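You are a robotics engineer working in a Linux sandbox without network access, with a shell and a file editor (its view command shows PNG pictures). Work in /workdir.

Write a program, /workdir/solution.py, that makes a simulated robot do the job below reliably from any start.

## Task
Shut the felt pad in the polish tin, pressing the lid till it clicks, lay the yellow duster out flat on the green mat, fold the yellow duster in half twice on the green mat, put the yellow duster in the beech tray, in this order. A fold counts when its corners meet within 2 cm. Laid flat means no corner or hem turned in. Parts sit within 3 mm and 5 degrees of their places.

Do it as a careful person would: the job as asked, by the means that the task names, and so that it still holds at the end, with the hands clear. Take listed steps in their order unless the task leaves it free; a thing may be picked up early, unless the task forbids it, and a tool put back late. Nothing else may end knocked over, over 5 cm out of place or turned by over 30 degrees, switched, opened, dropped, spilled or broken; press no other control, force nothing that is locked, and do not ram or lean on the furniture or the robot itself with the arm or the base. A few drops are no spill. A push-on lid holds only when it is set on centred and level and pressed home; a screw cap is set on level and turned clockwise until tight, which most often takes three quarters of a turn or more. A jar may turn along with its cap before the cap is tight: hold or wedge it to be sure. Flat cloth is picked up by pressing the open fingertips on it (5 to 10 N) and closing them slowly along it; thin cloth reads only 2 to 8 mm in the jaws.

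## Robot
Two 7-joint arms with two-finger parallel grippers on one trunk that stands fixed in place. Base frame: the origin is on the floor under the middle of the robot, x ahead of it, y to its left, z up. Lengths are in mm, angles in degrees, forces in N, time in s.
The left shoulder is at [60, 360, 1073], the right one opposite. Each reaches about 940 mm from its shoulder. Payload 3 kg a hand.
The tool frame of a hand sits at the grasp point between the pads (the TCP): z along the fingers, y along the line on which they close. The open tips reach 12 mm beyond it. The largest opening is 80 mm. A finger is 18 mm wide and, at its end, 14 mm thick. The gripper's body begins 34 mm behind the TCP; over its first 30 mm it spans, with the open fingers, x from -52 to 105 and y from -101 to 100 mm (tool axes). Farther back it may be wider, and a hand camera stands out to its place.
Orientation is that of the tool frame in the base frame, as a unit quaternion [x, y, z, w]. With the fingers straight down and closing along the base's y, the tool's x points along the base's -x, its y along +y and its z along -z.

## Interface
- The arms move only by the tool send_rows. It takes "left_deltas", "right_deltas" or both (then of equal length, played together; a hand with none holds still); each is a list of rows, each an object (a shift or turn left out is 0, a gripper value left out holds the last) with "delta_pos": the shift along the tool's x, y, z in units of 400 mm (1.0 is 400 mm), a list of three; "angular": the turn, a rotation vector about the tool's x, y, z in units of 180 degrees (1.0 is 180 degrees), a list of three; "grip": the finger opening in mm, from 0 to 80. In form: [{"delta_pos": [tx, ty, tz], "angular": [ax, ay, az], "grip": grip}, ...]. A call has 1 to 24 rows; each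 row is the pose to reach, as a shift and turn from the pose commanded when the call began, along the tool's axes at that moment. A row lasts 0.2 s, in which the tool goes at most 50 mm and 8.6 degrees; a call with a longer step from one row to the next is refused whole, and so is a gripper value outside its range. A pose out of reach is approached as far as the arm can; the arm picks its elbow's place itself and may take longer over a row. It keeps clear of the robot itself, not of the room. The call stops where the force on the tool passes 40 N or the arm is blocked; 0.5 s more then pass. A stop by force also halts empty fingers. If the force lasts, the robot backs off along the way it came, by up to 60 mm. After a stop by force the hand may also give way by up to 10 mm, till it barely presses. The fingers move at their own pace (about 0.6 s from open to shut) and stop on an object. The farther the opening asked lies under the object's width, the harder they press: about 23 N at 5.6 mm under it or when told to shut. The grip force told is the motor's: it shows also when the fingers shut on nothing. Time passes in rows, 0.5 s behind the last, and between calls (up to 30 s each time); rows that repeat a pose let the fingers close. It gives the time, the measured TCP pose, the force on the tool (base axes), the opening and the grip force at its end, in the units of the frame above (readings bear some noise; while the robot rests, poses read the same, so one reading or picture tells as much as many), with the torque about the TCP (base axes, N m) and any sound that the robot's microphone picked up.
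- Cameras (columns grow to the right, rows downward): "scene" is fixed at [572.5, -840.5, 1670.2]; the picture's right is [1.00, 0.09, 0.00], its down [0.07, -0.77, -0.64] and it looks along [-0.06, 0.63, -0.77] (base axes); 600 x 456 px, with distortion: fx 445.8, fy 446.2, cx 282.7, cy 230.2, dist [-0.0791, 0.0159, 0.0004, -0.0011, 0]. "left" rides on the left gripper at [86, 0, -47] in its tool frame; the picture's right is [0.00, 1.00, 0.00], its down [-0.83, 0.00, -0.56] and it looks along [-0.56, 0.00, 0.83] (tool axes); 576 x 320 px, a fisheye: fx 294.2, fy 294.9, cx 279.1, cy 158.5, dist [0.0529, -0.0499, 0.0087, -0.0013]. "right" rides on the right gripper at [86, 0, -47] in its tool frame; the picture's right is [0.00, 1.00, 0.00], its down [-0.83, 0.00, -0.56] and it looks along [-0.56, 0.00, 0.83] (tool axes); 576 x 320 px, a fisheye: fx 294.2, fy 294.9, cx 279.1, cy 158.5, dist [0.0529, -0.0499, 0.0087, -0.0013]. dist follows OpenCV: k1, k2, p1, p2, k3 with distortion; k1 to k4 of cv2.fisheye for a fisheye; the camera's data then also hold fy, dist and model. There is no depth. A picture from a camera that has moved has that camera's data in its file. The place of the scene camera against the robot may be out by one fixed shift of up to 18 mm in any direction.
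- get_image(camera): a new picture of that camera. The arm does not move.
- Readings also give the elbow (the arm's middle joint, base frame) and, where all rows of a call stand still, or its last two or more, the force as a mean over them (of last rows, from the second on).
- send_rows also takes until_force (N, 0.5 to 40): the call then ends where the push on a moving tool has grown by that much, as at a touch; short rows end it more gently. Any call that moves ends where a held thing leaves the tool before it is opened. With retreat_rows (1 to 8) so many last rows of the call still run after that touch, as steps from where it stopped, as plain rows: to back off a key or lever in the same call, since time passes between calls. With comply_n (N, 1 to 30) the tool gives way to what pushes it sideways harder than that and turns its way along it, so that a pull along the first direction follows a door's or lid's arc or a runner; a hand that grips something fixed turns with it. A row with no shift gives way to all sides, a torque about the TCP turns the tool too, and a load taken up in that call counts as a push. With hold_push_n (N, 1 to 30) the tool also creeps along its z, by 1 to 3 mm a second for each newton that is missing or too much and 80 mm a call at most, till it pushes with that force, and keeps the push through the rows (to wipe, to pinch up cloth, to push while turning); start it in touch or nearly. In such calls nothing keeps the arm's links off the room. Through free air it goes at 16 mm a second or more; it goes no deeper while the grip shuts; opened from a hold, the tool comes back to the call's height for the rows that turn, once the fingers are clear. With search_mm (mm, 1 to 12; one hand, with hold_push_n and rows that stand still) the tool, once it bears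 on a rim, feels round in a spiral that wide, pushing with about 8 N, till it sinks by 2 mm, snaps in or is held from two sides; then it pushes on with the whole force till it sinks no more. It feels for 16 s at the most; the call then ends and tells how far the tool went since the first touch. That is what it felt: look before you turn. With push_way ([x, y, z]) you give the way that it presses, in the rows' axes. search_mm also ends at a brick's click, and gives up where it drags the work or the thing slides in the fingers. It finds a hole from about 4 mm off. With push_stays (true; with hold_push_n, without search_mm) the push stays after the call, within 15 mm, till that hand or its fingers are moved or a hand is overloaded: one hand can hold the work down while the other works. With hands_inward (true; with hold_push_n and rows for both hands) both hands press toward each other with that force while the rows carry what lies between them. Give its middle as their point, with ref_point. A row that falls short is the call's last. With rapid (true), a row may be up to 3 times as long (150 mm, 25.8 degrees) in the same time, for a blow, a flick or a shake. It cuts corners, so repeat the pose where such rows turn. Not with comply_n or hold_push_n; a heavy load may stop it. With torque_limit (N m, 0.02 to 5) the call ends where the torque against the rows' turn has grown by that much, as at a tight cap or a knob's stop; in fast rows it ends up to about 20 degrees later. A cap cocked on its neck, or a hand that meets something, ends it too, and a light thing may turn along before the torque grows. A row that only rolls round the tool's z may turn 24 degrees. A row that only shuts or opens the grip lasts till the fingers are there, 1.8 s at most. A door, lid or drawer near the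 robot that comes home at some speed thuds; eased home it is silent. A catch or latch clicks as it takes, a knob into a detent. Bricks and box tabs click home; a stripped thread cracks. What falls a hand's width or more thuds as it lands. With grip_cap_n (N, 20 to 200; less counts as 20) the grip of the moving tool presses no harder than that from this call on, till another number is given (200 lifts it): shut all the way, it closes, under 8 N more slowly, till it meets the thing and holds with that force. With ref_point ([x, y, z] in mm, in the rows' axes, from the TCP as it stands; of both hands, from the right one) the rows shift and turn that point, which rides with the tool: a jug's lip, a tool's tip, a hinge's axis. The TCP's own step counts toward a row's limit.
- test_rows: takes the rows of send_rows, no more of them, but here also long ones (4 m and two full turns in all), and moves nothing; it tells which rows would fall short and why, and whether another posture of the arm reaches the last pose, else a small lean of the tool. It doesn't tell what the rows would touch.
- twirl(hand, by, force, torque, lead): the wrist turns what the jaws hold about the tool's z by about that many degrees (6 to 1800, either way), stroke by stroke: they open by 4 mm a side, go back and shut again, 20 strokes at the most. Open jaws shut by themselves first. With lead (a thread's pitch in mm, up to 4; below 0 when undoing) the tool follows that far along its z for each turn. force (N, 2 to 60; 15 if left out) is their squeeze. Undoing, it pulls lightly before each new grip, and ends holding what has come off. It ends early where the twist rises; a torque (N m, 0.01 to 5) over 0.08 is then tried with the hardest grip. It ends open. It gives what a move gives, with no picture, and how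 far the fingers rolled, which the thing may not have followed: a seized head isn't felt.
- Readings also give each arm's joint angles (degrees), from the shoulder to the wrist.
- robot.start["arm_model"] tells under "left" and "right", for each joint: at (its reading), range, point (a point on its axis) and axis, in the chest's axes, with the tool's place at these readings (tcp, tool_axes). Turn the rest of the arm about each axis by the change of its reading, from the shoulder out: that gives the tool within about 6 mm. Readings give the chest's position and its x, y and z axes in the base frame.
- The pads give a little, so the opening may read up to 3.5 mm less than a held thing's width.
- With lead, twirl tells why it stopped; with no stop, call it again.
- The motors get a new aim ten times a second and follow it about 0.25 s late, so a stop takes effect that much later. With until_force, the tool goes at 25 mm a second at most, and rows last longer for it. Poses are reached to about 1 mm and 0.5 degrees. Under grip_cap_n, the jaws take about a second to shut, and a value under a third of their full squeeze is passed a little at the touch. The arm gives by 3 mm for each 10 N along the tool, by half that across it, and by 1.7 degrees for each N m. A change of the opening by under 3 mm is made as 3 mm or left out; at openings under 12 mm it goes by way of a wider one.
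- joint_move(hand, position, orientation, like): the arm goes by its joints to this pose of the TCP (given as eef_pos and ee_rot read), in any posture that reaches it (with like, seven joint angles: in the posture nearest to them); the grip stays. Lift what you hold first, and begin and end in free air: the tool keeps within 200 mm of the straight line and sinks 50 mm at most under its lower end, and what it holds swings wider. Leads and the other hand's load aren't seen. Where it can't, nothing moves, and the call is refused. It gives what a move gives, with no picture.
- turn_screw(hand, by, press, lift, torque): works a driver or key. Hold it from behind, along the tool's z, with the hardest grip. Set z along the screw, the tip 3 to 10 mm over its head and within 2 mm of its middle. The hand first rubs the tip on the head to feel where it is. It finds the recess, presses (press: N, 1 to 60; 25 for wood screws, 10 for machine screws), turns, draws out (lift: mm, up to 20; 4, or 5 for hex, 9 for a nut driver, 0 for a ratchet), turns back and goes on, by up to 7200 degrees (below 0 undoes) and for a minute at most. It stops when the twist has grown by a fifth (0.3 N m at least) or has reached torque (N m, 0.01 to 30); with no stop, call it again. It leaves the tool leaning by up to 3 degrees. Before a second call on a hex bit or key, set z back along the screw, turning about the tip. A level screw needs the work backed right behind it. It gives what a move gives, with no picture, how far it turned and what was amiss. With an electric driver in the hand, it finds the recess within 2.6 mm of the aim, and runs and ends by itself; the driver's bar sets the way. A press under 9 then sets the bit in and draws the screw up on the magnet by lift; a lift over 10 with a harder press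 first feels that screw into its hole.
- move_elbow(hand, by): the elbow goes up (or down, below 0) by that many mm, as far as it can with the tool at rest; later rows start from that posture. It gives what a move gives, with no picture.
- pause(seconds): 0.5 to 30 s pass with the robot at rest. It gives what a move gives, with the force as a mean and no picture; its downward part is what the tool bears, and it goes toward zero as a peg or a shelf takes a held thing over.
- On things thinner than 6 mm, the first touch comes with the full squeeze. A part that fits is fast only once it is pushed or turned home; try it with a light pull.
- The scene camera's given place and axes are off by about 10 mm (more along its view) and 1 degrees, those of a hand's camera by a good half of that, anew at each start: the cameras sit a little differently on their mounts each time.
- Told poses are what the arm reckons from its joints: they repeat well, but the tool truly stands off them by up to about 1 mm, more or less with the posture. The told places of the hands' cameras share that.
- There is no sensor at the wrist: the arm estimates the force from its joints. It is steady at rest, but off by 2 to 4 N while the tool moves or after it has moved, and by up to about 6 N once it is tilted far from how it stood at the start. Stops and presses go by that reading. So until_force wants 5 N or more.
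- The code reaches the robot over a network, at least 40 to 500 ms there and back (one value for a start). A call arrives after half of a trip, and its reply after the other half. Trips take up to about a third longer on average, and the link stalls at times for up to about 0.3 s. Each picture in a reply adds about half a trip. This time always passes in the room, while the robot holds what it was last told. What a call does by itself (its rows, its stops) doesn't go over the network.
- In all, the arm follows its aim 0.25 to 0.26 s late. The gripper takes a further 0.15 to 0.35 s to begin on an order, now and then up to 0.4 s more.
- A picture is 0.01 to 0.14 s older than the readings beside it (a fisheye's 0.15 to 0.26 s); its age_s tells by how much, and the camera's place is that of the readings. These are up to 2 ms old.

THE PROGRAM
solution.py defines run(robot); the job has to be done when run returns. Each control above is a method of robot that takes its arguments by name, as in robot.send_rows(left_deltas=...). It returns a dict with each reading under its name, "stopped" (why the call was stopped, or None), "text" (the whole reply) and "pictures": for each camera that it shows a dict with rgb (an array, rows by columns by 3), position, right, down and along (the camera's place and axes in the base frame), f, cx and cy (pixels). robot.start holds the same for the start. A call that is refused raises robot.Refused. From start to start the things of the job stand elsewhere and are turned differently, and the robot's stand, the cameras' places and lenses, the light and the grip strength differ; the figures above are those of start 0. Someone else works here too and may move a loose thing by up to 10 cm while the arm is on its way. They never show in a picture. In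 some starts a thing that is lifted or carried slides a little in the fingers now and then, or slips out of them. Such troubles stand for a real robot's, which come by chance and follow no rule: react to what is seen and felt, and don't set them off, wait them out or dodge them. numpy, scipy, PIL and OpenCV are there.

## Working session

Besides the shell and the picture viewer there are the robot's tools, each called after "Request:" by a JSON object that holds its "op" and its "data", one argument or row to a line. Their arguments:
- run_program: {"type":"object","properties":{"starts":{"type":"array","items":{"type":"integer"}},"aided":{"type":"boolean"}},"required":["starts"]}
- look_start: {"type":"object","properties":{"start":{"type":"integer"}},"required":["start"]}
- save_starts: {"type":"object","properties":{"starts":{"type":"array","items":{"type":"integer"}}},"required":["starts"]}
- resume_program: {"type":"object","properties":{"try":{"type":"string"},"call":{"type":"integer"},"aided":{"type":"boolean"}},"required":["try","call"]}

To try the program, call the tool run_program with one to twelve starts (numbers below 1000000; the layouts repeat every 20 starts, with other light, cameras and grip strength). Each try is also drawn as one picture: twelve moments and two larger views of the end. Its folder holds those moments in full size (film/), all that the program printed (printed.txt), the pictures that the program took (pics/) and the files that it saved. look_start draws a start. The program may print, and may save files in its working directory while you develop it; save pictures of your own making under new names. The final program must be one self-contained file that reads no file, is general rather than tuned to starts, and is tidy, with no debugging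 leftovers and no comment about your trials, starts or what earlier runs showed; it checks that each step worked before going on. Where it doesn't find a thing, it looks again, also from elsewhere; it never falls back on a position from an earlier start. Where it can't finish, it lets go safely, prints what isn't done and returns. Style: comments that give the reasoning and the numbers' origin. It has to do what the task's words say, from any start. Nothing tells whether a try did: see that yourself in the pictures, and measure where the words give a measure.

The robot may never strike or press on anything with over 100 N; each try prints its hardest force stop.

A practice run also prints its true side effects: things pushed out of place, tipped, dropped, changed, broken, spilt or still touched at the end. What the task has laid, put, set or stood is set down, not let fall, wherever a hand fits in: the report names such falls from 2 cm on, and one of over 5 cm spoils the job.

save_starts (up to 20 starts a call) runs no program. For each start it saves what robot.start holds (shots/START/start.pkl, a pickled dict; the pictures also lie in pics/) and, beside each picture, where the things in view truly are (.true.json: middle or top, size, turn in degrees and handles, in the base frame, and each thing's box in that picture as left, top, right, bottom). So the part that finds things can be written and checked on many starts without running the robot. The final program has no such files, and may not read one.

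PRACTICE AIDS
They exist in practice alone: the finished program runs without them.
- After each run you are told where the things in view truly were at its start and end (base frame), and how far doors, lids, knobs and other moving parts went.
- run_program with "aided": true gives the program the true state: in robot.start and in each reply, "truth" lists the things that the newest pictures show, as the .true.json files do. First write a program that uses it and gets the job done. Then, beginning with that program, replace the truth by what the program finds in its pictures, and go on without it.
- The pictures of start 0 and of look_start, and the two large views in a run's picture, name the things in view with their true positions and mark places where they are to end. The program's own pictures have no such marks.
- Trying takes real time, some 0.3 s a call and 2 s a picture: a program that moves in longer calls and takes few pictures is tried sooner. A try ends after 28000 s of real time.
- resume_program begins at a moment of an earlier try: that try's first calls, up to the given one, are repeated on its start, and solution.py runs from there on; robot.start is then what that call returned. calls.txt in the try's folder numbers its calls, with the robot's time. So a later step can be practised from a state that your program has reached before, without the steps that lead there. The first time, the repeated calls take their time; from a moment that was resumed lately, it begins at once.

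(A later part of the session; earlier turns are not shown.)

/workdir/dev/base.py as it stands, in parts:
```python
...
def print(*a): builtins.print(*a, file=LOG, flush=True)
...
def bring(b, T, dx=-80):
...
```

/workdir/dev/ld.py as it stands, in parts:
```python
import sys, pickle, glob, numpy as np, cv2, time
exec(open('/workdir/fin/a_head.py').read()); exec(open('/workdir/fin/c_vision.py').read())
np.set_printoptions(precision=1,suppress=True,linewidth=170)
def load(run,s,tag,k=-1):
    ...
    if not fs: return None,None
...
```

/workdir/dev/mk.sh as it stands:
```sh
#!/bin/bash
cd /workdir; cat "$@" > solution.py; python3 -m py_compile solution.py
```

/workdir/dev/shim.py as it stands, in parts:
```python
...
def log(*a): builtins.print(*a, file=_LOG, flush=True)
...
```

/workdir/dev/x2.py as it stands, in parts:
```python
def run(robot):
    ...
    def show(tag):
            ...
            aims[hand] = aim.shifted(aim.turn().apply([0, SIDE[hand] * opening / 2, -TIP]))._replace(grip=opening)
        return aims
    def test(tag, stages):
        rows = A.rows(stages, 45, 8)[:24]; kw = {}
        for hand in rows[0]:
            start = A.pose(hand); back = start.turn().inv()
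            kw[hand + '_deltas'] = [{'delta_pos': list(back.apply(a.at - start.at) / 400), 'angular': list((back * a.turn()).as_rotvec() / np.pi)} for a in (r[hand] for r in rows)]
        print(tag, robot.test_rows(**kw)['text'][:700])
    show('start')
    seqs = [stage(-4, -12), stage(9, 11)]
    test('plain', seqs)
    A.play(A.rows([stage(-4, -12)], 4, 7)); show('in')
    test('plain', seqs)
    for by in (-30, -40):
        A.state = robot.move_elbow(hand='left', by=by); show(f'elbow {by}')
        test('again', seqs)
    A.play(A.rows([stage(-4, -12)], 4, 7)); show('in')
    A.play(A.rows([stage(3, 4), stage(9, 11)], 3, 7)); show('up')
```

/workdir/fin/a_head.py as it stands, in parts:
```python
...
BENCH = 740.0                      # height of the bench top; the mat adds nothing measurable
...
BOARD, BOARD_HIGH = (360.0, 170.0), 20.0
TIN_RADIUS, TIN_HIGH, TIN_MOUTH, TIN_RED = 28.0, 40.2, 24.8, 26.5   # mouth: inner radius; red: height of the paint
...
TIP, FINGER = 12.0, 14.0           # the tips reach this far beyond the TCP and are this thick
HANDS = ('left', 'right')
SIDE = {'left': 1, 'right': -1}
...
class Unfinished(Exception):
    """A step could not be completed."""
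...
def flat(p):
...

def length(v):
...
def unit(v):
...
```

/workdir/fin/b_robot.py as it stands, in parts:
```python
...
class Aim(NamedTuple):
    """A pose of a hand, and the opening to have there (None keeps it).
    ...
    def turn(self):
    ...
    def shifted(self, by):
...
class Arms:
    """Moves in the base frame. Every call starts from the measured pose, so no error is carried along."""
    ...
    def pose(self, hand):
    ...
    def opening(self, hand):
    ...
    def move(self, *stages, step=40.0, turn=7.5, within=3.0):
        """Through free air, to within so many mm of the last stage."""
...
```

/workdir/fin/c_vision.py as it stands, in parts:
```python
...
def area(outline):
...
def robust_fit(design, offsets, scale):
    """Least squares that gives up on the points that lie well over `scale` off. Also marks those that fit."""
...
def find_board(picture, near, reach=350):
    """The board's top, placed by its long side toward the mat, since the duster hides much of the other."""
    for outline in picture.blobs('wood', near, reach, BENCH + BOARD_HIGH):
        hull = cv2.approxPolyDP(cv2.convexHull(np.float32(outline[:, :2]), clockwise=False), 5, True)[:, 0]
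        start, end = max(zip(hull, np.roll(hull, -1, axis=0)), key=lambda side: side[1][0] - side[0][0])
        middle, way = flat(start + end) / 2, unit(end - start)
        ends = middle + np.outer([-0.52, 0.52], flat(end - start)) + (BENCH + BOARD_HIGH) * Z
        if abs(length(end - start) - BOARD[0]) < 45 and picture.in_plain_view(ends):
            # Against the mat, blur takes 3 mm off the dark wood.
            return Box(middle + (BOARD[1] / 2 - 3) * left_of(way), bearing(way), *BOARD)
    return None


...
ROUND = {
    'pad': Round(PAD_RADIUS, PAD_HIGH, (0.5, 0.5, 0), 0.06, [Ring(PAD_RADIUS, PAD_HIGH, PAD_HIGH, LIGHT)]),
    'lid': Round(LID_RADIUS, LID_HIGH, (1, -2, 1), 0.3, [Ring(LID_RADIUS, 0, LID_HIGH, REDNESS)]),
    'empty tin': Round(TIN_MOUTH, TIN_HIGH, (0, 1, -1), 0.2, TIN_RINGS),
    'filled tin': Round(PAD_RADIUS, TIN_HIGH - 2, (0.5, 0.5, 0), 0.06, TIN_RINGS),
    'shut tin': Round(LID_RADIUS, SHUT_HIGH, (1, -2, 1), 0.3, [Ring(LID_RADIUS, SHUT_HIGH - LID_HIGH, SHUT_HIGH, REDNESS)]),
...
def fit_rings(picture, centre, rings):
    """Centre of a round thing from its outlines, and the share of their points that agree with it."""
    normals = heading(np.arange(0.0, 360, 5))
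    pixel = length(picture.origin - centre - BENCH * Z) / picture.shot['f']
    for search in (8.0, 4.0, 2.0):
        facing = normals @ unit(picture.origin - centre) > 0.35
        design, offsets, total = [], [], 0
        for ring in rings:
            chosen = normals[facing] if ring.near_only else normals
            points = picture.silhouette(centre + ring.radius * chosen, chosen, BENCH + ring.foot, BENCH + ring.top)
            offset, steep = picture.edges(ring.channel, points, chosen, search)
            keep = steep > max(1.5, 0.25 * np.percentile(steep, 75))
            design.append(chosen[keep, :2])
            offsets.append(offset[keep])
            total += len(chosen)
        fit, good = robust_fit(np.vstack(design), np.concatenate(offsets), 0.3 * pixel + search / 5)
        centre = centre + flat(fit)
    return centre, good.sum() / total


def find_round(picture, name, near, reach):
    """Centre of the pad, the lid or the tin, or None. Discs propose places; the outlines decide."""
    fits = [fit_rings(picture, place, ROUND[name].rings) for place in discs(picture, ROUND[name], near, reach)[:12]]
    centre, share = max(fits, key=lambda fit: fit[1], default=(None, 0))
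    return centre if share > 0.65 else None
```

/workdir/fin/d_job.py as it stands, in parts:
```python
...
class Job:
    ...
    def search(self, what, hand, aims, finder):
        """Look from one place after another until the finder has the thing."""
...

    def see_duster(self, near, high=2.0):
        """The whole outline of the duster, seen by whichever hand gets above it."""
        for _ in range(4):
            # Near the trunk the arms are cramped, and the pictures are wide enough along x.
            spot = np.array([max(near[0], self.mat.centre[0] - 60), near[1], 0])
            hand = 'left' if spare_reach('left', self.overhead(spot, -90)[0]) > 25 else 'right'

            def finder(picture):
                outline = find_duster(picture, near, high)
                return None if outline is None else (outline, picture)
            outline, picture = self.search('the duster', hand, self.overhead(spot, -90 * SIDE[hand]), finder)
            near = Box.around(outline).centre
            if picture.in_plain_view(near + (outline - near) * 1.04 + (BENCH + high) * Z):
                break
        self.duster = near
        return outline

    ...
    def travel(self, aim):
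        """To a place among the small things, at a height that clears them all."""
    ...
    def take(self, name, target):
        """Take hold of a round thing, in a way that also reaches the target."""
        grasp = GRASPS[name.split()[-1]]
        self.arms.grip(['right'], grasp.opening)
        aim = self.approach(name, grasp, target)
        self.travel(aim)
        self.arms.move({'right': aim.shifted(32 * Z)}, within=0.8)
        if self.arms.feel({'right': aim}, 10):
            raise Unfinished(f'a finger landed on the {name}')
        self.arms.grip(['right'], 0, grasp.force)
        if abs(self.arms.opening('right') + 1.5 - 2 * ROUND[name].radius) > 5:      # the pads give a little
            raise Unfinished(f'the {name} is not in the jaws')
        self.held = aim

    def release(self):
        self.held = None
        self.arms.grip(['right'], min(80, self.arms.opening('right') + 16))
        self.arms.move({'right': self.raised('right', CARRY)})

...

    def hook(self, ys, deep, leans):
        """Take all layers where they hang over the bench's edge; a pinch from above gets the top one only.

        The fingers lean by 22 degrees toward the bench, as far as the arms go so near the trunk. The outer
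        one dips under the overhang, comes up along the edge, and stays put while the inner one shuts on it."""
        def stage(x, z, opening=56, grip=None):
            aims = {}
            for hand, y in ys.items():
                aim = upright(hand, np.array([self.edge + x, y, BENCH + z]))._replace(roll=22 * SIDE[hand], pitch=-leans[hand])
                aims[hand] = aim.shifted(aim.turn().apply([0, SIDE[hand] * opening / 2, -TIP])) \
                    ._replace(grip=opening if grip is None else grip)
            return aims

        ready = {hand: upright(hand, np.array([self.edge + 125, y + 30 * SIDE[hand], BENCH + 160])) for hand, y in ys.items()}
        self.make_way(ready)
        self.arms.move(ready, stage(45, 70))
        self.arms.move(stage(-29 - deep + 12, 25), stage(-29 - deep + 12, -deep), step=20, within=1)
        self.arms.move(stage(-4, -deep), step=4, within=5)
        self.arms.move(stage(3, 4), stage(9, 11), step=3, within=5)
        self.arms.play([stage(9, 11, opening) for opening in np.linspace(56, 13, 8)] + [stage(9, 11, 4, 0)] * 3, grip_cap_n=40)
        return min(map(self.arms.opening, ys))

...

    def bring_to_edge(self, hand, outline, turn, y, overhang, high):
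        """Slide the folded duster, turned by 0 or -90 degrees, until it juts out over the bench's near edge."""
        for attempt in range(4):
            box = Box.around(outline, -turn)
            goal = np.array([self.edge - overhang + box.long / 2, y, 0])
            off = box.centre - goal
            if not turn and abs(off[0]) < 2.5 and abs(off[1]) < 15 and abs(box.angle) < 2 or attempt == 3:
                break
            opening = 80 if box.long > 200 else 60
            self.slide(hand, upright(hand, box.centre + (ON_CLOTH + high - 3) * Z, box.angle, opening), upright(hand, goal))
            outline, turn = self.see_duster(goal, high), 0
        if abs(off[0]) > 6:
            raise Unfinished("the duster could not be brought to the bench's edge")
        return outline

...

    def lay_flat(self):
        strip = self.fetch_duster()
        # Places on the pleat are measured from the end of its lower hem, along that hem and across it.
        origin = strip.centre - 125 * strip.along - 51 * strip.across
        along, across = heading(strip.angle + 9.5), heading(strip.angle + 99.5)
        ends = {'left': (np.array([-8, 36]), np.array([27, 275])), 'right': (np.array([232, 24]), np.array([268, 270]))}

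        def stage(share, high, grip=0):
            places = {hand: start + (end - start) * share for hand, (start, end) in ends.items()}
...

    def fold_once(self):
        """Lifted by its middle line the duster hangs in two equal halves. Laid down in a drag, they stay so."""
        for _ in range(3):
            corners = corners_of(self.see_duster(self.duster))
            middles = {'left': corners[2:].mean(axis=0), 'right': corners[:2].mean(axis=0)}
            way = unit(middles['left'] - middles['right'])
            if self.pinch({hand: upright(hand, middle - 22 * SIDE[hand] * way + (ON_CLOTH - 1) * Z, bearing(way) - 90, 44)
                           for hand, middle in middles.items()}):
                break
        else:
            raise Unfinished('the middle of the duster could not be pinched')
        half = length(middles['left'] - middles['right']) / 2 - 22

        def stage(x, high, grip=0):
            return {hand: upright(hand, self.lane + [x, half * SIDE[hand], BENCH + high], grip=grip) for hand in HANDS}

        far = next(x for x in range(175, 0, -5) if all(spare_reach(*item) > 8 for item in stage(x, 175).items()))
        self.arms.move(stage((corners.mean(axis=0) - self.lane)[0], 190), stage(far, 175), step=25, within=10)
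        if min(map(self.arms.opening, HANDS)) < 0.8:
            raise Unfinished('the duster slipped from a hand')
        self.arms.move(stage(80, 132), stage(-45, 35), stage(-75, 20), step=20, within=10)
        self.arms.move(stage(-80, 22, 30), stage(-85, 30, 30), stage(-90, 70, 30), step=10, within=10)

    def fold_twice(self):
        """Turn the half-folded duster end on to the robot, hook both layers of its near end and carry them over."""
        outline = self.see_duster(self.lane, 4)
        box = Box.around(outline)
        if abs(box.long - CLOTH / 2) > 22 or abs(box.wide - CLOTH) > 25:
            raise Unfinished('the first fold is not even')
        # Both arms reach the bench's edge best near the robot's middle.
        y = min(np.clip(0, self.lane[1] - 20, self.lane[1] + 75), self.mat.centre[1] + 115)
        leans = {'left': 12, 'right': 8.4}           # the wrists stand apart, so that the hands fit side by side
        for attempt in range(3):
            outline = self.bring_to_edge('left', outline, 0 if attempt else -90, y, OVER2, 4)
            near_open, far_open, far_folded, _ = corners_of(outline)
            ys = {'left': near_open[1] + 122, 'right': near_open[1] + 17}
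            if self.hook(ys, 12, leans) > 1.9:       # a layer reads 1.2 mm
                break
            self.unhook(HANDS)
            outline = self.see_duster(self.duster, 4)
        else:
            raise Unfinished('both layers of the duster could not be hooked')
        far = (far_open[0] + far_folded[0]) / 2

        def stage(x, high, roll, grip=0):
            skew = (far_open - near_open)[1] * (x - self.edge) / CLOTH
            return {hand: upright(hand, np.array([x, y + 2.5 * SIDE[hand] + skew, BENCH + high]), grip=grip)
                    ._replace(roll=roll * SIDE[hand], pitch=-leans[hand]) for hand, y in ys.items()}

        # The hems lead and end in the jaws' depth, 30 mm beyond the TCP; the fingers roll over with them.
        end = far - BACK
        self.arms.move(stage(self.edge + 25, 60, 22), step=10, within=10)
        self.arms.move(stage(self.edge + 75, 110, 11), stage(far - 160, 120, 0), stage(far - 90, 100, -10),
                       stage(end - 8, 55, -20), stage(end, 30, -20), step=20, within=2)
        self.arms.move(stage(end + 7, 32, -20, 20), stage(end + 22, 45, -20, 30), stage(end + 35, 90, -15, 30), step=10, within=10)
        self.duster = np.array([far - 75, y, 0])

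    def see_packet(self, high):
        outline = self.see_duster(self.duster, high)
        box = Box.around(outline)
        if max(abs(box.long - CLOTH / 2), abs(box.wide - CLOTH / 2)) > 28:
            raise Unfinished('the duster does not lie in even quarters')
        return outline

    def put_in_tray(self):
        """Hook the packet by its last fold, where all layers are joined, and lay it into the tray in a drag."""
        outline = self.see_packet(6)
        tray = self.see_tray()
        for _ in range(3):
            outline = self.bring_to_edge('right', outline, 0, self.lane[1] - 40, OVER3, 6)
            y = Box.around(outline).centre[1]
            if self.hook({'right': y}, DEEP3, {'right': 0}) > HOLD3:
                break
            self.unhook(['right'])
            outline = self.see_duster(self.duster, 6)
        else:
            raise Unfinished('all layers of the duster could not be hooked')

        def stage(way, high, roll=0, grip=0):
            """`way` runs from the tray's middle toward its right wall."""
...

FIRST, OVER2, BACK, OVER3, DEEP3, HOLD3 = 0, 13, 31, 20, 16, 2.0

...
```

```bash
cd /workdir; ls shots | head -3; python - <<'E'
import pickle
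s=pickle.load(open('/workdir/shots/0/start.pkl','rb'))
import json
for h in ('left','right'):
    m=s['arm_model'][h]
    print(h, type(m))
    print(json.dumps(m)[:1500])
print([k for k in s])
E
```

```text
0
1
10
left <class 'dict'>
{"at": [21.16, 1.72, 4.73, 117.73, -0.16, 60.52, 25.99], "range": [[-164.0, 164.0], [-99.0, 99.0], [-164.0, 164.0], [6.0, 174.0], [-164.0, 164.0], [-33.0, 179.0], [-209.0, 119.0]], "point": [[60.0, 360.0, 0.0], [60.0, 360.0, 0.0], [68.8, 356.6, 315.9], [143.0, 320.6, 313.4], [480.2, 156.6, 196.5], [480.2, 156.6, 196.5], [559.4, 118.0, 89.6]], "axis": [[0.0, 0.0, -1.0], [0.3609, 0.9326, 0.0], [-0.028, 0.0108, -0.9996], [0.4366, 0.8996, -0.0025], [-0.7829, 0.3814, 0.4915], [0.4379, 0.899, 0.0], [-0.0005, 0.0003, 1.0]], "slides": [false, false, false, false, false, false, false], "tcp": [559.5, 118.0, -10.4], "tool_axes": [[-1.0, -0.0004, -0.0005], [-0.0004, 1.0, -0.0003], [0.0005, -0.0003, -1.0]]}
right <class 'dict'>
{"at": [-55.13, -19.17, 0.34, 145.66, 0.18, 53.5, -54.88], "range": [[-164.0, 164.0], [-99.0, 99.0], [-164.0, 164.0], [6.0, 174.0], [-164.0, 164.0], [-33.0, 179.0], [-209.0, 119.0]], "point": [[60.0, -360.0, 0.0], [60.0, -360.0, 0.0], [0.7, -274.9, 298.5], [45.6, -338.5, 325.6], [251.6, -631.1, 163.5], [251.6, -631.1, 163.5], [302.2, -703.0, 56.5]], "axis": [[0.0, 0.0, 1.0], [0.8204, 0.5718, 0.0], [-0.1877, 0.2694, 0.9446], [0.8172, 0.5764, -0.002], [0.4624, -0.6576, -0.5947], [0.8182, 0.5749, 0.0005], [0.0005, 0.0002, -1.0]], "slides": [false, false, false, false, false, false, false], "tcp": [302.3, -703.0, -43.5], "tool_axes": [[-1.0, 0.0005, -0.0005], [0.0005, 1.0, 0.0002], [0.0005, 0.0002, -1.0]]}
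['stopped', 'text', 'time', 'left_eef_pos', 'left_ee_rot', 'left_contact_force', 'left_moment', 'left_opening', 'left_grasp_force', 'left_joint angles', 'left_elbow', 'right_eef_pos', 'right_ee_rot', 'right_contact_force', 'right_moment', 'right_opening', 'right_grasp_force', 'right_joint angles', 'right_elbow', 'chest position', 'chest axes', 'pictures', 'arm_model']
```

```bash
cd /workdir; cat > dev/ik.py <<'E'
import pickle
exec(open('/workdir/fin/a_head.py').read()); exec(open('/workdir/fin/b_robot.py').read())
np.set_printoptions(precision=0,suppress=True,linewidth=170)
M=pickle.load(open('/workdir/shots/0/start.pkl','rb'))['arm_model']
def fk(h,q):
    m=M[h]; R=np.eye(3); t=np.zeros(3); pts=[]
    for a,p,ax,v in zip(m['at'],m['point'],m['axis'],q):
        p=np.array(p); pts.append(R@p+t+[0,0,1073])
        r=Rotation.from_rotvec(np.array(ax)/np.linalg.norm(ax)*np.radians(v-a)).as_matrix()
        t=R@(p-r@p)+t; R=R@r
    return R@np.array(m['tcp'])+t+[0,0,1073], R@np.array(m['tool_axes']).T, np.array(pts)
def ik(h,aim,q0):
    Rg=aim.turn().as_matrix(); rg=np.array(M[h]['range'])
    def f(q):
        p,R,_=fk(h,q); return np.r_[p-aim.at, 200*Rotation.from_matrix(R@Rg.T).as_rotvec(), 1e-3*(q-q0)]
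    r=least_squares(f,np.clip(q0,rg[:,0]+.1,rg[:,1]-.1),bounds=rg.T)
    return r.x if np.linalg.norm(r.fun[:6])<1 else None
def stage(h,x,y,z,lean,roll=22,opening=56):
    aim=Aim(np.array([x,y,BENCH+z]),-90*SIDE[h],roll*SIDE[h],-lean)
    return aim.shifted(aim.turn().apply([0,SIDE[h]*opening/2,-TIP]))
if __name__=='__main__':
    rng=np.random.default_rng(0)
    for h,y,lean in (('left',49,12),('right',-56,8.4)):
        rg=np.array(M[h]['range']); S=[]
        for i in range(150):
            q=ik(h,stage(h,219,y,-12,lean),rng.uniform(rg[:,0],rg[:,1]))
            if q is not None and abs(q[0])<110 and all(np.abs(q-s).max()>15 for s in S): S.append(q)
        print(h)
        for q in sorted(S,key=lambda q:q[4]):
            P=fk(h,q)[2]; print(q,'el',P[3],'wr',P[4],'j7',P[6], 'r', np.hypot(*P[4][:2]).round())
E
python dev/ik.py
```

```text
left
[ -50.   99.   58.  163. -148.   88.   24.] el [310. 549. 980.] wr [204. 173. 935.] j7 [204.  72. 840.] r 268.0
[-102.  -23.  163.  147. -146.   12.  116.] el [ 125.  173. 1333.] wr [235.  57. 974.] j7 [204.  72. 840.] r 242.0
[  68.   22.   -9.  148. -141.   14.  108.] el [ 145.  186. 1336.] wr [240.  68. 974.] j7 [204.  72. 840.] r 250.0
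[ -39.   81.   63.  161. -138.   76.   38.] el [ 353.  504. 1086.] wr [220. 163. 944.] j7 [204.  72. 840.] r 274.0
[  44.   21.   11.  150. -135.   20.   95.] el [ 186.  216. 1338.] wr [245.  87. 971.] j7 [204.  72. 840.] r 260.0
[ -30.   64.   64.  159. -132.   64.   49.] el [ 357.  446. 1178.] wr [231. 151. 951.] j7 [204.  72. 840.] r 276.0
[  12.   27.   39.  153. -130.   30.   81.] el [ 244.  267. 1326.] wr [246. 108. 967.] j7 [204.  72. 840.] r 269.0
[  -8.   38.   55.  155. -128.   41.   69.] el [ 298.  327. 1294.] wr [243. 126. 962.] j7 [204.  72. 840.] r 274.0
[-13. -78. 123. 156. 128.  43. -90.] el [-235.  222. 1096.] wr [ 83.  94. 904.] j7 [204.  72. 840.] r 126.0
[  3. -99. 126. 159. 132.  62. -74.] el [-247.  308.  975.] wr [ 88. 118. 901.] j7 [204.  72. 840.] r 148.0
[ -30.  -57.  127.  151.  132.   24. -112.] el [-160.  157. 1203.] wr [ 86.  62. 913.] j7 [204.  72. 840.] r 107.0
[ -52.  -41.  136.  145.  152.   10. -150.] el [ -51.  127. 1273.] wr [118.  20. 935.] j7 [204.  72. 840.] r 119.0
right
[ -48.   99.   60.  163. -145.   93.   25.] el [ 317. -541.  983.] wr [ 203. -167.  943.] j7 [203. -72. 841.] r 263.0
[ -88.  -26.  150.  145. -144.    7.  119.] el [  95. -155. 1325.] wr [233. -46. 974.] j7 [203. -72. 841.] r 237.0
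[  84.   24.  -24.  147. -139.    9.  110.] el [ 113. -166. 1331.] wr [239. -58. 974.] j7 [203. -72. 841.] r 246.0
[ -37.   79.   65.  161. -134.   78.   39.] el [ 358. -492. 1098.] wr [ 219. -156.  951.] j7 [203. -72. 841.] r 269.0
[  62.   21.   -5.  150. -130.   15.   95.] el [ 157. -196. 1338.] wr [245. -81. 973.] j7 [203. -72. 841.] r 258.0
[ -27.   60.   65.  159. -127.   63.   51.] el [ 353. -424. 1202.] wr [ 230. -143.  957.] j7 [203. -72. 841.] r 271.0
[  35.   22.   19.  152. -125.   23.   84.] el [ 200. -230. 1338.] wr [245. -98. 971.] j7 [203. -72. 841.] r 264.0
[ -16.   44.   60.  157. -123.   49.   60.] el [ 319. -359. 1272.] wr [ 237. -131.  962.] j7 [203. -72. 841.] r 271.0
[   7.   28.   43.  154. -123.   33.   73.] el [ 254. -280. 1323.] wr [ 243. -114.  967.] j7 [203. -72. 841.] r 268.0
[-59. -44. 129. 165. -25. -31.  14.] el [ -16. -107. 1265.] wr [ 188. -173.  936.] j7 [203. -72. 841.] r 255.0
[-69. -37. 142. 166.  -3. -29.  -8.] el [  22. -116. 1287.] wr [ 158. -174.  923.] j7 [203. -72. 841.] r 235.0
[105.  35. -31. 166.   6. -29. -17.] el [  39. -120. 1293.] wr [ 145. -171.  919.] j7 [203. -72. 841.] r 225.0
[-87. -32. 164. 165.  23. -31. -33.] el [  72. -125. 1299.] wr [ 123. -161.  911.] j7 [203. -72. 841.] r 203.0
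[ 86.  31.  -8. 164.  30. -32. -41.] el [  90. -127. 1300.] wr [ 114. -154.  909.] j7 [203. -72. 841.] r 192.0
[-19. -69. 124. 154. 123.  34. -93.] el [-211. -193. 1144.] wr [ 82. -84. 907.] j7 [203. -72. 841.] r 117.0
[  3. -99. 125. 159. 127.  63. -72.] el [-247. -307.  977.] wr [  88. -115.  904.] j7 [203. -72. 841.] r 145.0
[ -34.  -53.  129.  151.  127.   18. -111.] el [-138. -148. 1223.] wr [ 86. -57. 913.] j7 [203. -72. 841.] r 103.0
[ -59.  -38.  140.  143.  157.    4. -159.] el [ -21. -123. 1282.] wr [130.  -7. 938.] j7 [203. -72. 841.] r 130.0
```

```bash
cd /workdir; python - <<'E'
s=open('dev/x1.py').read()
i=s.index("    show('start')")
s=s[:i]+'''    show('start')
    def dirs(tag):
        for d in (X, -X, Y, -Y, Z, -Z):
            for n in (4, 20):
                test(f'{tag} {d*n}', [{'left': A.pose('left').shifted(n * d)}])
    dirs('both')
    A.move({'right': A.pose('right').shifted(-6 * Y + 60 * Z)}, {'right': A.pose('right').shifted(-200 * Y + 120 * Z + 100 * X)}, within=30); show('away')
    dirs('alone')
'''
open('dev/x2.py','w').write(s)
E
sh dev/mk.sh fin/a_head.py fin/b_robot.py dev/x2.py
```

```text
(no output)
```

Request:
{"op": "resume_program", "data": {
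  "try": "026_start10",
  "call": 249
}}

```text
start 10: the program crashed; ended at 427 s after 16 calls; force stops 0; side effects: none; picture: runs/029_start10/film.png
truly, at the start (base frame, mm): polish tin middle [582.0, -373.0, 760.0], turned -51.0 degrees; felt pad middle [704.0, -296.0, 749.0], turned -123.0 degrees; red tin lid middle [755.0, -384.0, 748.0], turned 90.0 degrees; yellow duster middle [467.0, 292.0, 764.0], its own corners [[344.0, 233.0, 761.0], [297.0, 298.0, 759.0], [591.0, 354.0, 770.0], [639.0, 281.0, 761.0]], 37% lying open; green mat top [488.0, 0.0, 740.0], turned -90.0 degrees; beech tray top [407.0, -306.0, 746.0], turned -89.0 degrees; beech tray middle [407.0, -306.0, 753.0], turned -89.0 degrees; polished walnut board middle [490.0, 244.0, 750.0], turned -93.0 degrees; raised ash panel middle [583.0, 485.0, 808.0], turned -90.0 degrees; raised ash panel middle [513.0, 485.0, 808.0], turned -90.0 degrees
truly, at the end (base frame, mm): polish tin middle [583.0, -372.0, 760.0], turned -51.0 degrees; red tin lid middle [583.0, -372.0, 778.0], turned 80.0 degrees; yellow duster middle [400.0, 0.0, 743.0], its own corners [[557.0, -68.0, 741.0], [553.0, -67.0, 744.0], [248.0, -75.0, 743.0], [252.0, -73.0, 741.0]], 51% lying open; green mat top [488.0, 0.0, 740.0], turned -90.0 degrees; beech tray top [408.0, -322.0, 746.0], turned -90.0 degrees; beech tray middle [408.0, -322.0, 753.0], turned -90.0 degrees; polished walnut board middle [490.0, 244.0, 750.0], turned -93.0 degrees; oak end rail middle [368.0, 460.0, 750.0], turned -91.0 degrees
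start
    l [239.8, 50.1, 750.0] el [258.9, 283.1, 1319.8] q [5.6, 29.3, 44.3, 153.6, -127.9, 32.8, 76.6]
    r [240.6, -58.5, 748.9] el [20.1, -115.1, 1285.1] q [-68.6, -37.3, 141.2, 166.0, -4.4, -29.3, -6.4]
both [4. 0. 0.] every row is in reach
both [20.  0.  0.] every row is in reach
both [-4. -0. -0.] every row is in reach
both [-20.  -0.  -0.] every row is in reach
both [0. 4. 0.] every row is in reach
both [ 0. 20.  0.] every row is in reach
both [-0. -4. -0.] every row is in reach
both [ -0. -20.  -0.] every row is in reach
both [0. 0. 4.] every row is in reach
both [ 0.  0. 20.] every row is in reach
both [-0. -0. -4.] left hand would fall short: row 1 (row 1: the arm would meet the robot's body; short by 4.0 mm and 0.0 degrees; no clear posture reaches the last pose from here; it does with the tool turned by [1.0, 15.0, -3.0] degrees about the base axes)
both [ -0.  -0. -20.] left hand would fall short: row 1 (row 1: the arm would meet the robot's body; short by 20.0 mm and 0.0 degrees; no clear posture reaches the last pose from here; it does with the tool turned by [1.0, 15.0, -3.0] degrees about the base axes)
Traceback (most recent call last):
  File "solution.py", line 244, in run
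    A.move({'right': A.pose('right').shifted(-6 * Y + 60 * Z)}, {'right': A.pose('right').shifted(-200 * Y + 120 * Z + 100 * X)}, within=30); show('away')
    ~~~~~~^^^^^^^^^^^^^^^^^^^^^^^^^^^^^^^^^^^^^^^^^^^^^^^^^^^^^^^^^^^^^^^^^^^^^^^^^^^^^^^^^^^^^^^^^^^^^^^^^^^^^^^^^^^^^^^^^^^^^^^^^^^^^^^^^^
  File "solution.py", line 198, in move
    raise Unfinished('a place is out of reach')
<run_path>.Unfinished: a place is out of reach
```

```bash
cd /workdir; cat > dev/x3.py <<'E'
def run(robot):
    np.set_printoptions(precision=1, suppress=True, linewidth=170)
    A = Arms(robot); A.state = robot.pause(seconds=0.5)
    def aim_(hand, x, y, z, lean, roll, opening=56):
        aim = Aim(np.array([x, y, BENCH + z]), -90 * SIDE[hand], roll * SIDE[hand], -lean)
        return aim.shifted(aim.turn().apply([0, SIDE[hand] * opening / 2, -TIP]))
    def ok(hand, aims):
        start = A.pose(hand); back = start.turn().inv()
        t = robot.test_rows(**{hand + '_deltas': [{'delta_pos': list(back.apply(a.at - start.at) / 400), 'angular': list((back * a.turn()).as_rotvec() / np.pi)} for a in aims]})['text']
        return t
    import re
    for hand, x, y, lean, roll in [('left', 219, 49, 12, 22), ('left', 244, 49, 12, 22), ('left', 270, 49, 12, 22), ('left', 294, 49, 12, 22), ('left', 320, 49, 12, 22), ('left', 219, 49, 8, 22), ('left', 219, 49, 12, 18), ('left', 219, 100, 12, 22), ('left', 219, 150, 12, 22),
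                                   ('right', 219, -56, 8.4, 22), ('right', 219, -56, 12, 22), ('right', 219, -56, 0, 22), ('right', 219, -120, 0, 22), ('right', 269, -56, 0, 22), ('right', 319, -56, 0, 22)]:
        zs = list(np.arange(0, -44, -2.0))
        t = ok(hand, [aim_(hand, x, y, 10, lean, roll)] + [aim_(hand, x, y, z, lean, roll) for z in zs])
        m = re.search(r'row (\d+): ([^;]*)', t)
        print(hand, x, y, lean, roll, (zs[int(m.group(1)) - 2], m.group(2)) if m else t[:50])
E
sh dev/mk.sh fin/a_head.py fin/b_robot.py dev/x3.py
```

```text
(no output)
```

Request:
{"op": "resume_program", "data": {
  "try": "026_start10",
  "call": 249
}}

```text
start 10: the program ran to its end; ended at 424 s after 16 calls; force stops 0; side effects: none; picture: runs/030_start10/film.png
truly, at the start (base frame, mm): polish tin middle [582.0, -373.0, 760.0], turned -51.0 degrees; felt pad middle [704.0, -296.0, 749.0], turned -123.0 degrees; red tin lid middle [755.0, -384.0, 748.0], turned 90.0 degrees; yellow duster middle [467.0, 292.0, 764.0], its own corners [[344.0, 233.0, 761.0], [297.0, 298.0, 759.0], [591.0, 354.0, 770.0], [639.0, 281.0, 761.0]], 37% lying open; green mat top [488.0, 0.0, 740.0], turned -90.0 degrees; beech tray top [407.0, -306.0, 746.0], turned -89.0 degrees; beech tray middle [407.0, -306.0, 753.0], turned -89.0 degrees; polished walnut board middle [490.0, 244.0, 750.0], turned -93.0 degrees; raised ash panel middle [583.0, 485.0, 808.0], turned -90.0 degrees; raised ash panel middle [513.0, 485.0, 808.0], turned -90.0 degrees
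truly, at the end (base frame, mm): polish tin middle [583.0, -372.0, 760.0], turned -51.0 degrees; red tin lid middle [583.0, -372.0, 778.0], turned 80.0 degrees; yellow duster middle [400.0, 0.0, 743.0], its own corners [[557.0, -68.0, 741.0], [553.0, -67.0, 744.0], [248.0, -75.0, 743.0], [252.0, -73.0, 741.0]], 51% lying open; green mat top [488.0, 0.0, 740.0], turned -90.0 degrees; beech tray top [408.0, -322.0, 746.0], turned -90.0 degrees; beech tray middle [408.0, -322.0, 753.0], turned -90.0 degrees; polished walnut board middle [490.0, 244.0, 750.0], turned -93.0 degrees; oak end rail middle [368.0, 460.0, 750.0], turned -91.0 degrees
left 219 49 12 22 (np.float64(-16.0), "the arm would meet the robot's body")
left 244 49 12 22 (np.float64(-18.0), "the arm would meet the robot's body")
left 270 49 12 22 every row is in reach
left 294 49 12 22 every row is in reach
left 320 49 12 22 every row is in reach
left 219 49 8 22 (np.float64(-16.0), "the arm would meet the robot's body")
left 219 49 12 18 (np.float64(-20.0), "the arm would meet the robot's body")
left 219 100 12 22 (np.float64(-14.0), "the arm would meet the robot's body")
left 219 150 12 22 (np.float64(-14.0), "the arm would meet the robot's body")
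right 219 -56 8.4 22 (np.float64(-16.0), "the arm would meet the robot's body")
right 219 -56 12 22 (np.float64(0.0), 'joint 6 at its end (1 is at the shoulder)')
right 219 -56 0 22 (np.float64(-18.0), "the arm would meet the robot's body")
right 219 -120 0 22 (np.float64(-18.0), "the arm would meet the robot's body")
right 269 -56 0 22 every row is in reach
right 319 -56 0 22 every row is in reach
```

```bash
cd /workdir; python - <<'E'
s=open('dev/x1.py').read()
i=s.index("    show('start')")
s=s[:i]+'''    show('start')
    print(A.pose('left'), stage(-4, -12)['left'])
    test('left alone', [{'left': stage(-4, -12)['left']}])
    test('both pure', [{h: A.pose(h).shifted(20 * X) for h in HANDS}])
    for dz in (0, .5, 1, 2, 3, 5):
        test(f'left dz {dz}', [{'left': stage(-4, -12 + dz)['left']}])
    for dx in (-25, -20, -15, -10, -5, 0):
        test(f'left dx {dx}', [{'left': stage(-4 + dx, -12)['left']}])
    for dz in (-.5, -1, -2, -3):
        test(f'left down {dz}', [{'left': A.pose('left').shifted(dz * Z)}])
    for dx in (5, 10, 15, 20, 25, 30, 40):
        test(f'left fwd {dx}', [{'left': A.pose('left').shifted(dx * X)}])
'''
open('dev/x2.py','w').write(s.replace("['text'][:700]","['text'][:130]"))
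E
sh dev/mk.sh fin/a_head.py fin/b_robot.py dev/x2.py
```

```text
(no output)
```

Request:
{"op": "resume_program", "data": {
  "try": "026_start10",
  "call": 249
}}

```text
start 10: the program ran to its end; ended at 428 s after 26 calls; force stops 0; side effects: none; picture: runs/031_start10/film.png
truly, at the start (base frame, mm): polish tin middle [582.0, -373.0, 760.0], turned -51.0 degrees; felt pad middle [704.0, -296.0, 749.0], turned -123.0 degrees; red tin lid middle [755.0, -384.0, 748.0], turned 90.0 degrees; yellow duster middle [467.0, 292.0, 764.0], its own corners [[344.0, 233.0, 761.0], [297.0, 298.0, 759.0], [591.0, 354.0, 770.0], [639.0, 281.0, 761.0]], 37% lying open; green mat top [488.0, 0.0, 740.0], turned -90.0 degrees; beech tray top [407.0, -306.0, 746.0], turned -89.0 degrees; beech tray middle [407.0, -306.0, 753.0], turned -89.0 degrees; polished walnut board middle [490.0, 244.0, 750.0], turned -93.0 degrees; raised ash panel middle [583.0, 485.0, 808.0], turned -90.0 degrees; raised ash panel middle [513.0, 485.0, 808.0], turned -90.0 degrees
truly, at the end (base frame, mm): polish tin middle [583.0, -372.0, 760.0], turned -51.0 degrees; red tin lid middle [583.0, -372.0, 778.0], turned 80.0 degrees; yellow duster middle [400.0, 0.0, 743.0], its own corners [[557.0, -68.0, 741.0], [553.0, -67.0, 744.0], [248.0, -75.0, 743.0], [252.0, -73.0, 741.0]], 51% lying open; green mat top [488.0, 0.0, 740.0], turned -90.0 degrees; beech tray top [408.0, -322.0, 746.0], turned -90.0 degrees; beech tray middle [408.0, -322.0, 753.0], turned -90.0 degrees; polished walnut board middle [490.0, 244.0, 750.0], turned -93.0 degrees; oak end rail middle [368.0, 460.0, 750.0], turned -91.0 degrees
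start
    l [239.8, 50.1, 750.0] el [258.9, 283.1, 1319.8] q [5.6, 29.3, 44.3, 153.6, -127.9, 32.8, 76.6]
    r [240.6, -58.5, 748.9] el [20.1, -115.1, 1285.1] q [-68.6, -37.3, 141.2, 166.0, -4.4, -29.3, -6.4]
Aim(at=array([239.8,  50.1, 750. ]), yaw=np.float64(-89.80715427920366), roll=np.float64(21.86657349208201), pitch=np.float64(-11.696640338346777), grip=None) Aim(at=array([265.6,  51.5, 749.4]), yaw=-90, roll=22, pitch=-12, grip=56)
left alone left hand would fall short: row 1 (row 1: the arm would meet the robot's body; short by 24.0 mm and 0.0 degrees; another posture o
both pure every row is in reach
left dz 0 left hand would fall short: row 1 (row 1: the arm would meet the robot's body; short by 24.0 mm and 0.0 degrees; another posture o
left dz 0.5 left hand would fall short: row 1 (row 1: the arm would meet the robot's body; short by 20.0 mm and 0.0 degrees; another posture o
left dz 1 every row is in reach
left dz 2 every row is in reach
left dz 3 every row is in reach
left dz 5 every row is in reach
left dx -25 every row is in reach
left dx -20 left hand would fall short: row 1 (row 1: the arm would meet the robot's body; short by 6.0 mm and 0.0 degrees; no clear posture r
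left dx -15 left hand would fall short: row 1 (row 1: the arm would meet the robot's body; short by 11.0 mm and 0.0 degrees; no clear posture 
left dx -10 left hand would fall short: row 1 (row 1: the arm would meet the robot's body; short by 15.0 mm and 0.0 degrees; no clear posture 
left dx -5 left hand would fall short: row 1 (row 1: the arm would meet the robot's body; short by 19.0 mm and 0.0 degrees; another posture o
left dx 0 left hand would fall short: row 1 (row 1: the arm would meet the robot's body; short by 24.0 mm and 0.0 degrees; another posture o
left down -0.5 every row is in reach
left down -1 every row is in reach
left down -2 every row is in reach
left down -3 every row is in reach
left fwd 5 every row is in reach
left fwd 10 every row is in reach
left fwd 15 every row is in reach
left fwd 20 every row is in reach
left fwd 25 every row is in reach
left fwd 30 every row is in reach
left fwd 40 every row is in reach
```

```bash
cd /workdir; python - <<'E'
import re
def sub(f,a,b,n=1):
    s=open(f).read(); assert s.count(a)>=1,(f,a); assert n==0 or s.count(a)==n,(a,s.count(a)); open(f,'w').write(s.replace(a,b))
V='fin/c_vision.py'; J='fin/d_job.py'
sub(V,"        facing = normals @ unit(picture.origin - centre) > 0.35\n","        toward = flat(picture.origin - centre)\n        facing = normals @ toward > max(TIN_RADIUS + 8, 0.35 * length(toward))     # from straight above, no wall shows\n")
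sub(V,"        for ring in rings:\n            chosen = normals[facing] if ring.near_only else normals\n",
      "        for ring in rings:\n            if ring.near_only and not facing.any():\n                continue\n            chosen = normals[facing] if ring.near_only else normals\n")
sub(V,"        fit, good = robust_fit(np.vstack(design)","        if not total:\n            return centre, 0.0\n        fit, good = robust_fit(np.vstack(design)")
sub(V,"return centre if share > 0.65 else None","return centre if share > 0.7 else None")
sub(V,"BENCH + BOARD_HIGH):\n        hull","BENCH + BOARD_HIGH):\n        if area(outline) < BOARD[0] * 20:\n            break\n        hull")
sub(J,"def hook(self, ys, deep, leans):","def hook(self, ys, deep, roll, leans):")
sub(J,"._replace(roll=22 * SIDE[hand], pitch=-leans[hand])\n                aims","._replace(roll=roll * SIDE[hand], pitch=-leans[hand])\n                aims")
sub(J,"self.hook(ys, 12, leans)","self.hook(ys, 12, ROLL2, leans)")
sub(J,"stage(self.edge + 25, 60, 22)","stage(self.edge + 25, 60, ROLL2)")
sub(J,"DEEP3, {'right': 0})","DEEP3, ROLL3, {'right': 0})")
sub(J,"FIRST, OVER2, BACK, OVER3, DEEP3, HOLD3 = 0, 13, 31, 20, 16, 2.0","FIRST, OVER2, ROLL2, BACK, OVER3, DEEP3, ROLL3, HOLD3 = 0, 13, 20, 31, 20, 15, 19, 2.0")
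sub(J,"""    def release(self):
        self.held = None""","""    def bring(self, name, aim):
        \"\"\"Carry what is held to above the aim, and make sure that it has not slipped out.\"\"\"
        self.travel(aim)
        if self.arms.opening('right') < 2 * ROUND[name].radius - 7:
            raise Unfinished(f'the {name} slipped from the hand')

    def release(self):
        self.held = None""")
sub(J,"""        self.travel(aim)
        self.arms.move({'right': aim.shifted(16 * Z)}""","""        self.bring('pad', aim)
        self.arms.move({'right': aim.shifted(16 * Z)}""")
sub(J,"""        self.travel(aim)
        self.arms.move({'right': aim.shifted(17 * Z)}""","""        self.bring('lid', aim)
        self.arms.move({'right': aim.shifted(17 * Z)}""")
E
cat > dev/rep.py <<'E'
"""python dev/rep.py RUN : short report on each try of a run from the shim's log"""
import sys,glob,re,os,numpy as np
run=sys.argv[1]
for d in sorted(glob.glob(f'/workdir/runs/{run}_start*'),key=lambda d:int(d.split('start')[-1])):
    L=open(d+'/log.txt').read().split('\n') if os.path.exists(d+'/log.txt') else []
    out=[]
    for l in L:
        m=re.match(r'#(\d+) PIC (p\d+)_(\S+) \w+ \((\[\[.*\]\]), ([\d.]+), ([\d.]+)\)',l)
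        if m and 'see_duster' in m.group(3):
            c=np.array(eval(m.group(4)),float)[:,:2]; t=m.group(3).split('-')[0]; o=float(m.group(5))
            D=lambda i,j:np.linalg.norm(c[i]-c[j])
            if t in('lay_flat','fold_once'): out.append(f'{m.group(2)}flat[{min(D(i,(i+1)%4) for i in range(4)):.0f},{D(0,2):.0f},{D(1,3):.0f},{o}]')
            elif t=='fold_twice' or (t=='bring_to_edge' and o>.42): out.append(f'{m.group(2)}h[{min(D(0,1),D(0,3)):.0f},{min(D(2,3),D(2,1)):.0f}]')
            elif t in('see_packet','put_in_tray','bring_to_edge'): out.append(f'{m.group(2)}Q{max(D(i,j) for i in range(4) for j in range(i)):.0f}')
        if '/hook' in l and 'grip_cap_n' in l: out.append('hook'+str(re.findall(r' o([\d.]+)',l)).replace("'",''))
        if 'short by' in l and 'survey' not in l: out.append('SHORT'+l.split()[0]+l.split()[2])
    pr=open(d+'/printed.txt').read().strip().replace('\n',' | ')
    print(d.split('start')[-1].ljust(4),' '.join(out),'\n     ',re.sub(r'Not done: ([^,.]*).*',r'[\1]',pr)[:400])
E
sh dev/mk.sh fin/a_head.py fin/b_robot.py fin/c_vision.py fin/d_job.py dev/shim.py; python dev/rep.py 026
```

```text
4     
      Trying again: the empty tin does not stay in one place. | Trying again: the empty tin does not stay in one place. | Trying again: the empty tin does not stay in one place. | Stopped: the empty tin does not stay in one place. [put the pad in the tin]
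10   p49flat[243,388,401,0.86] p50flat[275,389,419,0.88] p51flat[301,434,426,0.99] p52flat[301,434,426,0.99] p53h[3,5] p54h[4,5] p55h[4,4] SHORT#250fold_twice/hook SHORT#251fold_twice/hook SHORT#252fold_twice/hook 
      Stopped: a place is out of reach. [fold it again]
```

Request:
{"op": "run_program", "data": {
  "starts": [4,10],
  "aided": true
}}

```text
start 4: the program ran to its end; ended at 232 s after 165 calls; force stops 0; side effects: none; picture: runs/032_start4/film.png
truly, at the start (base frame, mm): polish tin middle [816.0, -485.0, 760.0], turned -64.0 degrees; felt pad middle [892.0, -272.0, 749.0], turned 143.0 degrees; red tin lid middle [689.0, -585.0, 748.0], turned 69.0 degrees; yellow duster middle [569.0, 218.0, 755.0], its own corners [[449.0, 163.0, 741.0], [399.0, 227.0, 741.0], [692.0, 274.0, 743.0], [737.0, 204.0, 753.0]], 38% lying open; green mat top [588.0, -100.0, 740.0], turned -90.0 degrees; beech tray top [566.0, -324.0, 746.0], turned -69.0 degrees; polished walnut board middle [705.0, 117.0, 750.0], turned -109.0 degrees; raised ash panel middle [613.0, 385.0, 808.0], turned -90.0 degrees
truly, at the end (base frame, mm): polish tin middle [818.0, -487.0, 760.0], turned -65.0 degrees; red tin lid middle [818.0, -487.0, 778.0], turned -1.0 degrees; yellow duster middle [582.0, -132.0, 745.0], its own corners [[457.0, -178.0, 741.0], [413.0, -115.0, 741.0], [711.0, -87.0, 751.0], [750.0, -151.0, 741.0]], 38% lying open; green mat top [588.0, -100.0, 740.0], turned -90.0 degrees; beech tray top [566.0, -326.0, 746.0], turned -69.0 degrees; polished walnut board middle [705.0, 117.0, 750.0], turned -109.0 degrees; beech tray middle [566.0, -326.0, 753.0], turned -69.0 degrees; oak end rail middle [468.0, 360.0, 750.0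], turned -91.0 degrees; raised ash panel middle [613.0, 385.0, 808.0], turned -90.0 degrees; raised ash panel middle [683.0, 385.0, 808.0], turned -90.0 degrees; oak double grooved rail middle [468.0, 430.0, 750.0], turned -88.0 degrees
Stopped: a place is out of reach. Not done: lay the duster flat, fold it once, fold it again, put it in the tray, put back what was moved aside.

start 10: the program ran to its end; ended at 465 s after 263 calls; force stops 0; side effects: none; picture: runs/032_start10/film.png
truly, at the start (base frame, mm): polish tin middle [582.0, -373.0, 760.0], turned -51.0 degrees; felt pad middle [704.0, -296.0, 749.0], turned -123.0 degrees; red tin lid middle [755.0, -384.0, 748.0], turned 90.0 degrees; yellow duster middle [467.0, 292.0, 764.0], its own corners [[344.0, 233.0, 761.0], [297.0, 298.0, 759.0], [591.0, 354.0, 770.0], [639.0, 281.0, 761.0]], 37% lying open; green mat top [488.0, 0.0, 740.0], turned -90.0 degrees; beech tray top [407.0, -306.0, 746.0], turned -89.0 degrees; beech tray middle [407.0, -306.0, 753.0], turned -89.0 degrees; polished walnut board middle [490.0, 244.0, 750.0], turned -93.0 degrees; raised ash panel middle [583.0, 485.0, 808.0], turned -90.0 degrees; raised ash panel middle [513.0, 485.0, 808.0], turned -90.0 degrees
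truly, at the end (base frame, mm): polish tin middle [583.0, -372.0, 760.0], turned -51.0 degrees; red tin lid middle [583.0, -372.0, 778.0], turned 80.0 degrees; yellow duster middle [400.0, -1.0, 743.0], its own corners [[558.0, -68.0, 741.0], [554.0, -71.0, 742.0], [245.0, -75.0, 744.0], [254.0, -72.0, 741.0]], 53% lying open; green mat top [488.0, 0.0, 740.0], turned -90.0 degrees; beech tray top [408.0, -324.0, 746.0], turned -90.0 degrees; beech tray middle [408.0, -324.0, 753.0], turned -90.0 degrees; polished walnut board middle [490.0, 244.0, 750.0], turned -93.0 degrees
Stopped: a place is out of reach. Not done: fold it again, put it in the tray, put back what was moved aside.
Trying again: a place is out of reach.
Trying again: a place is out of reach.
Could not tidy up: a place is out of reach.
```

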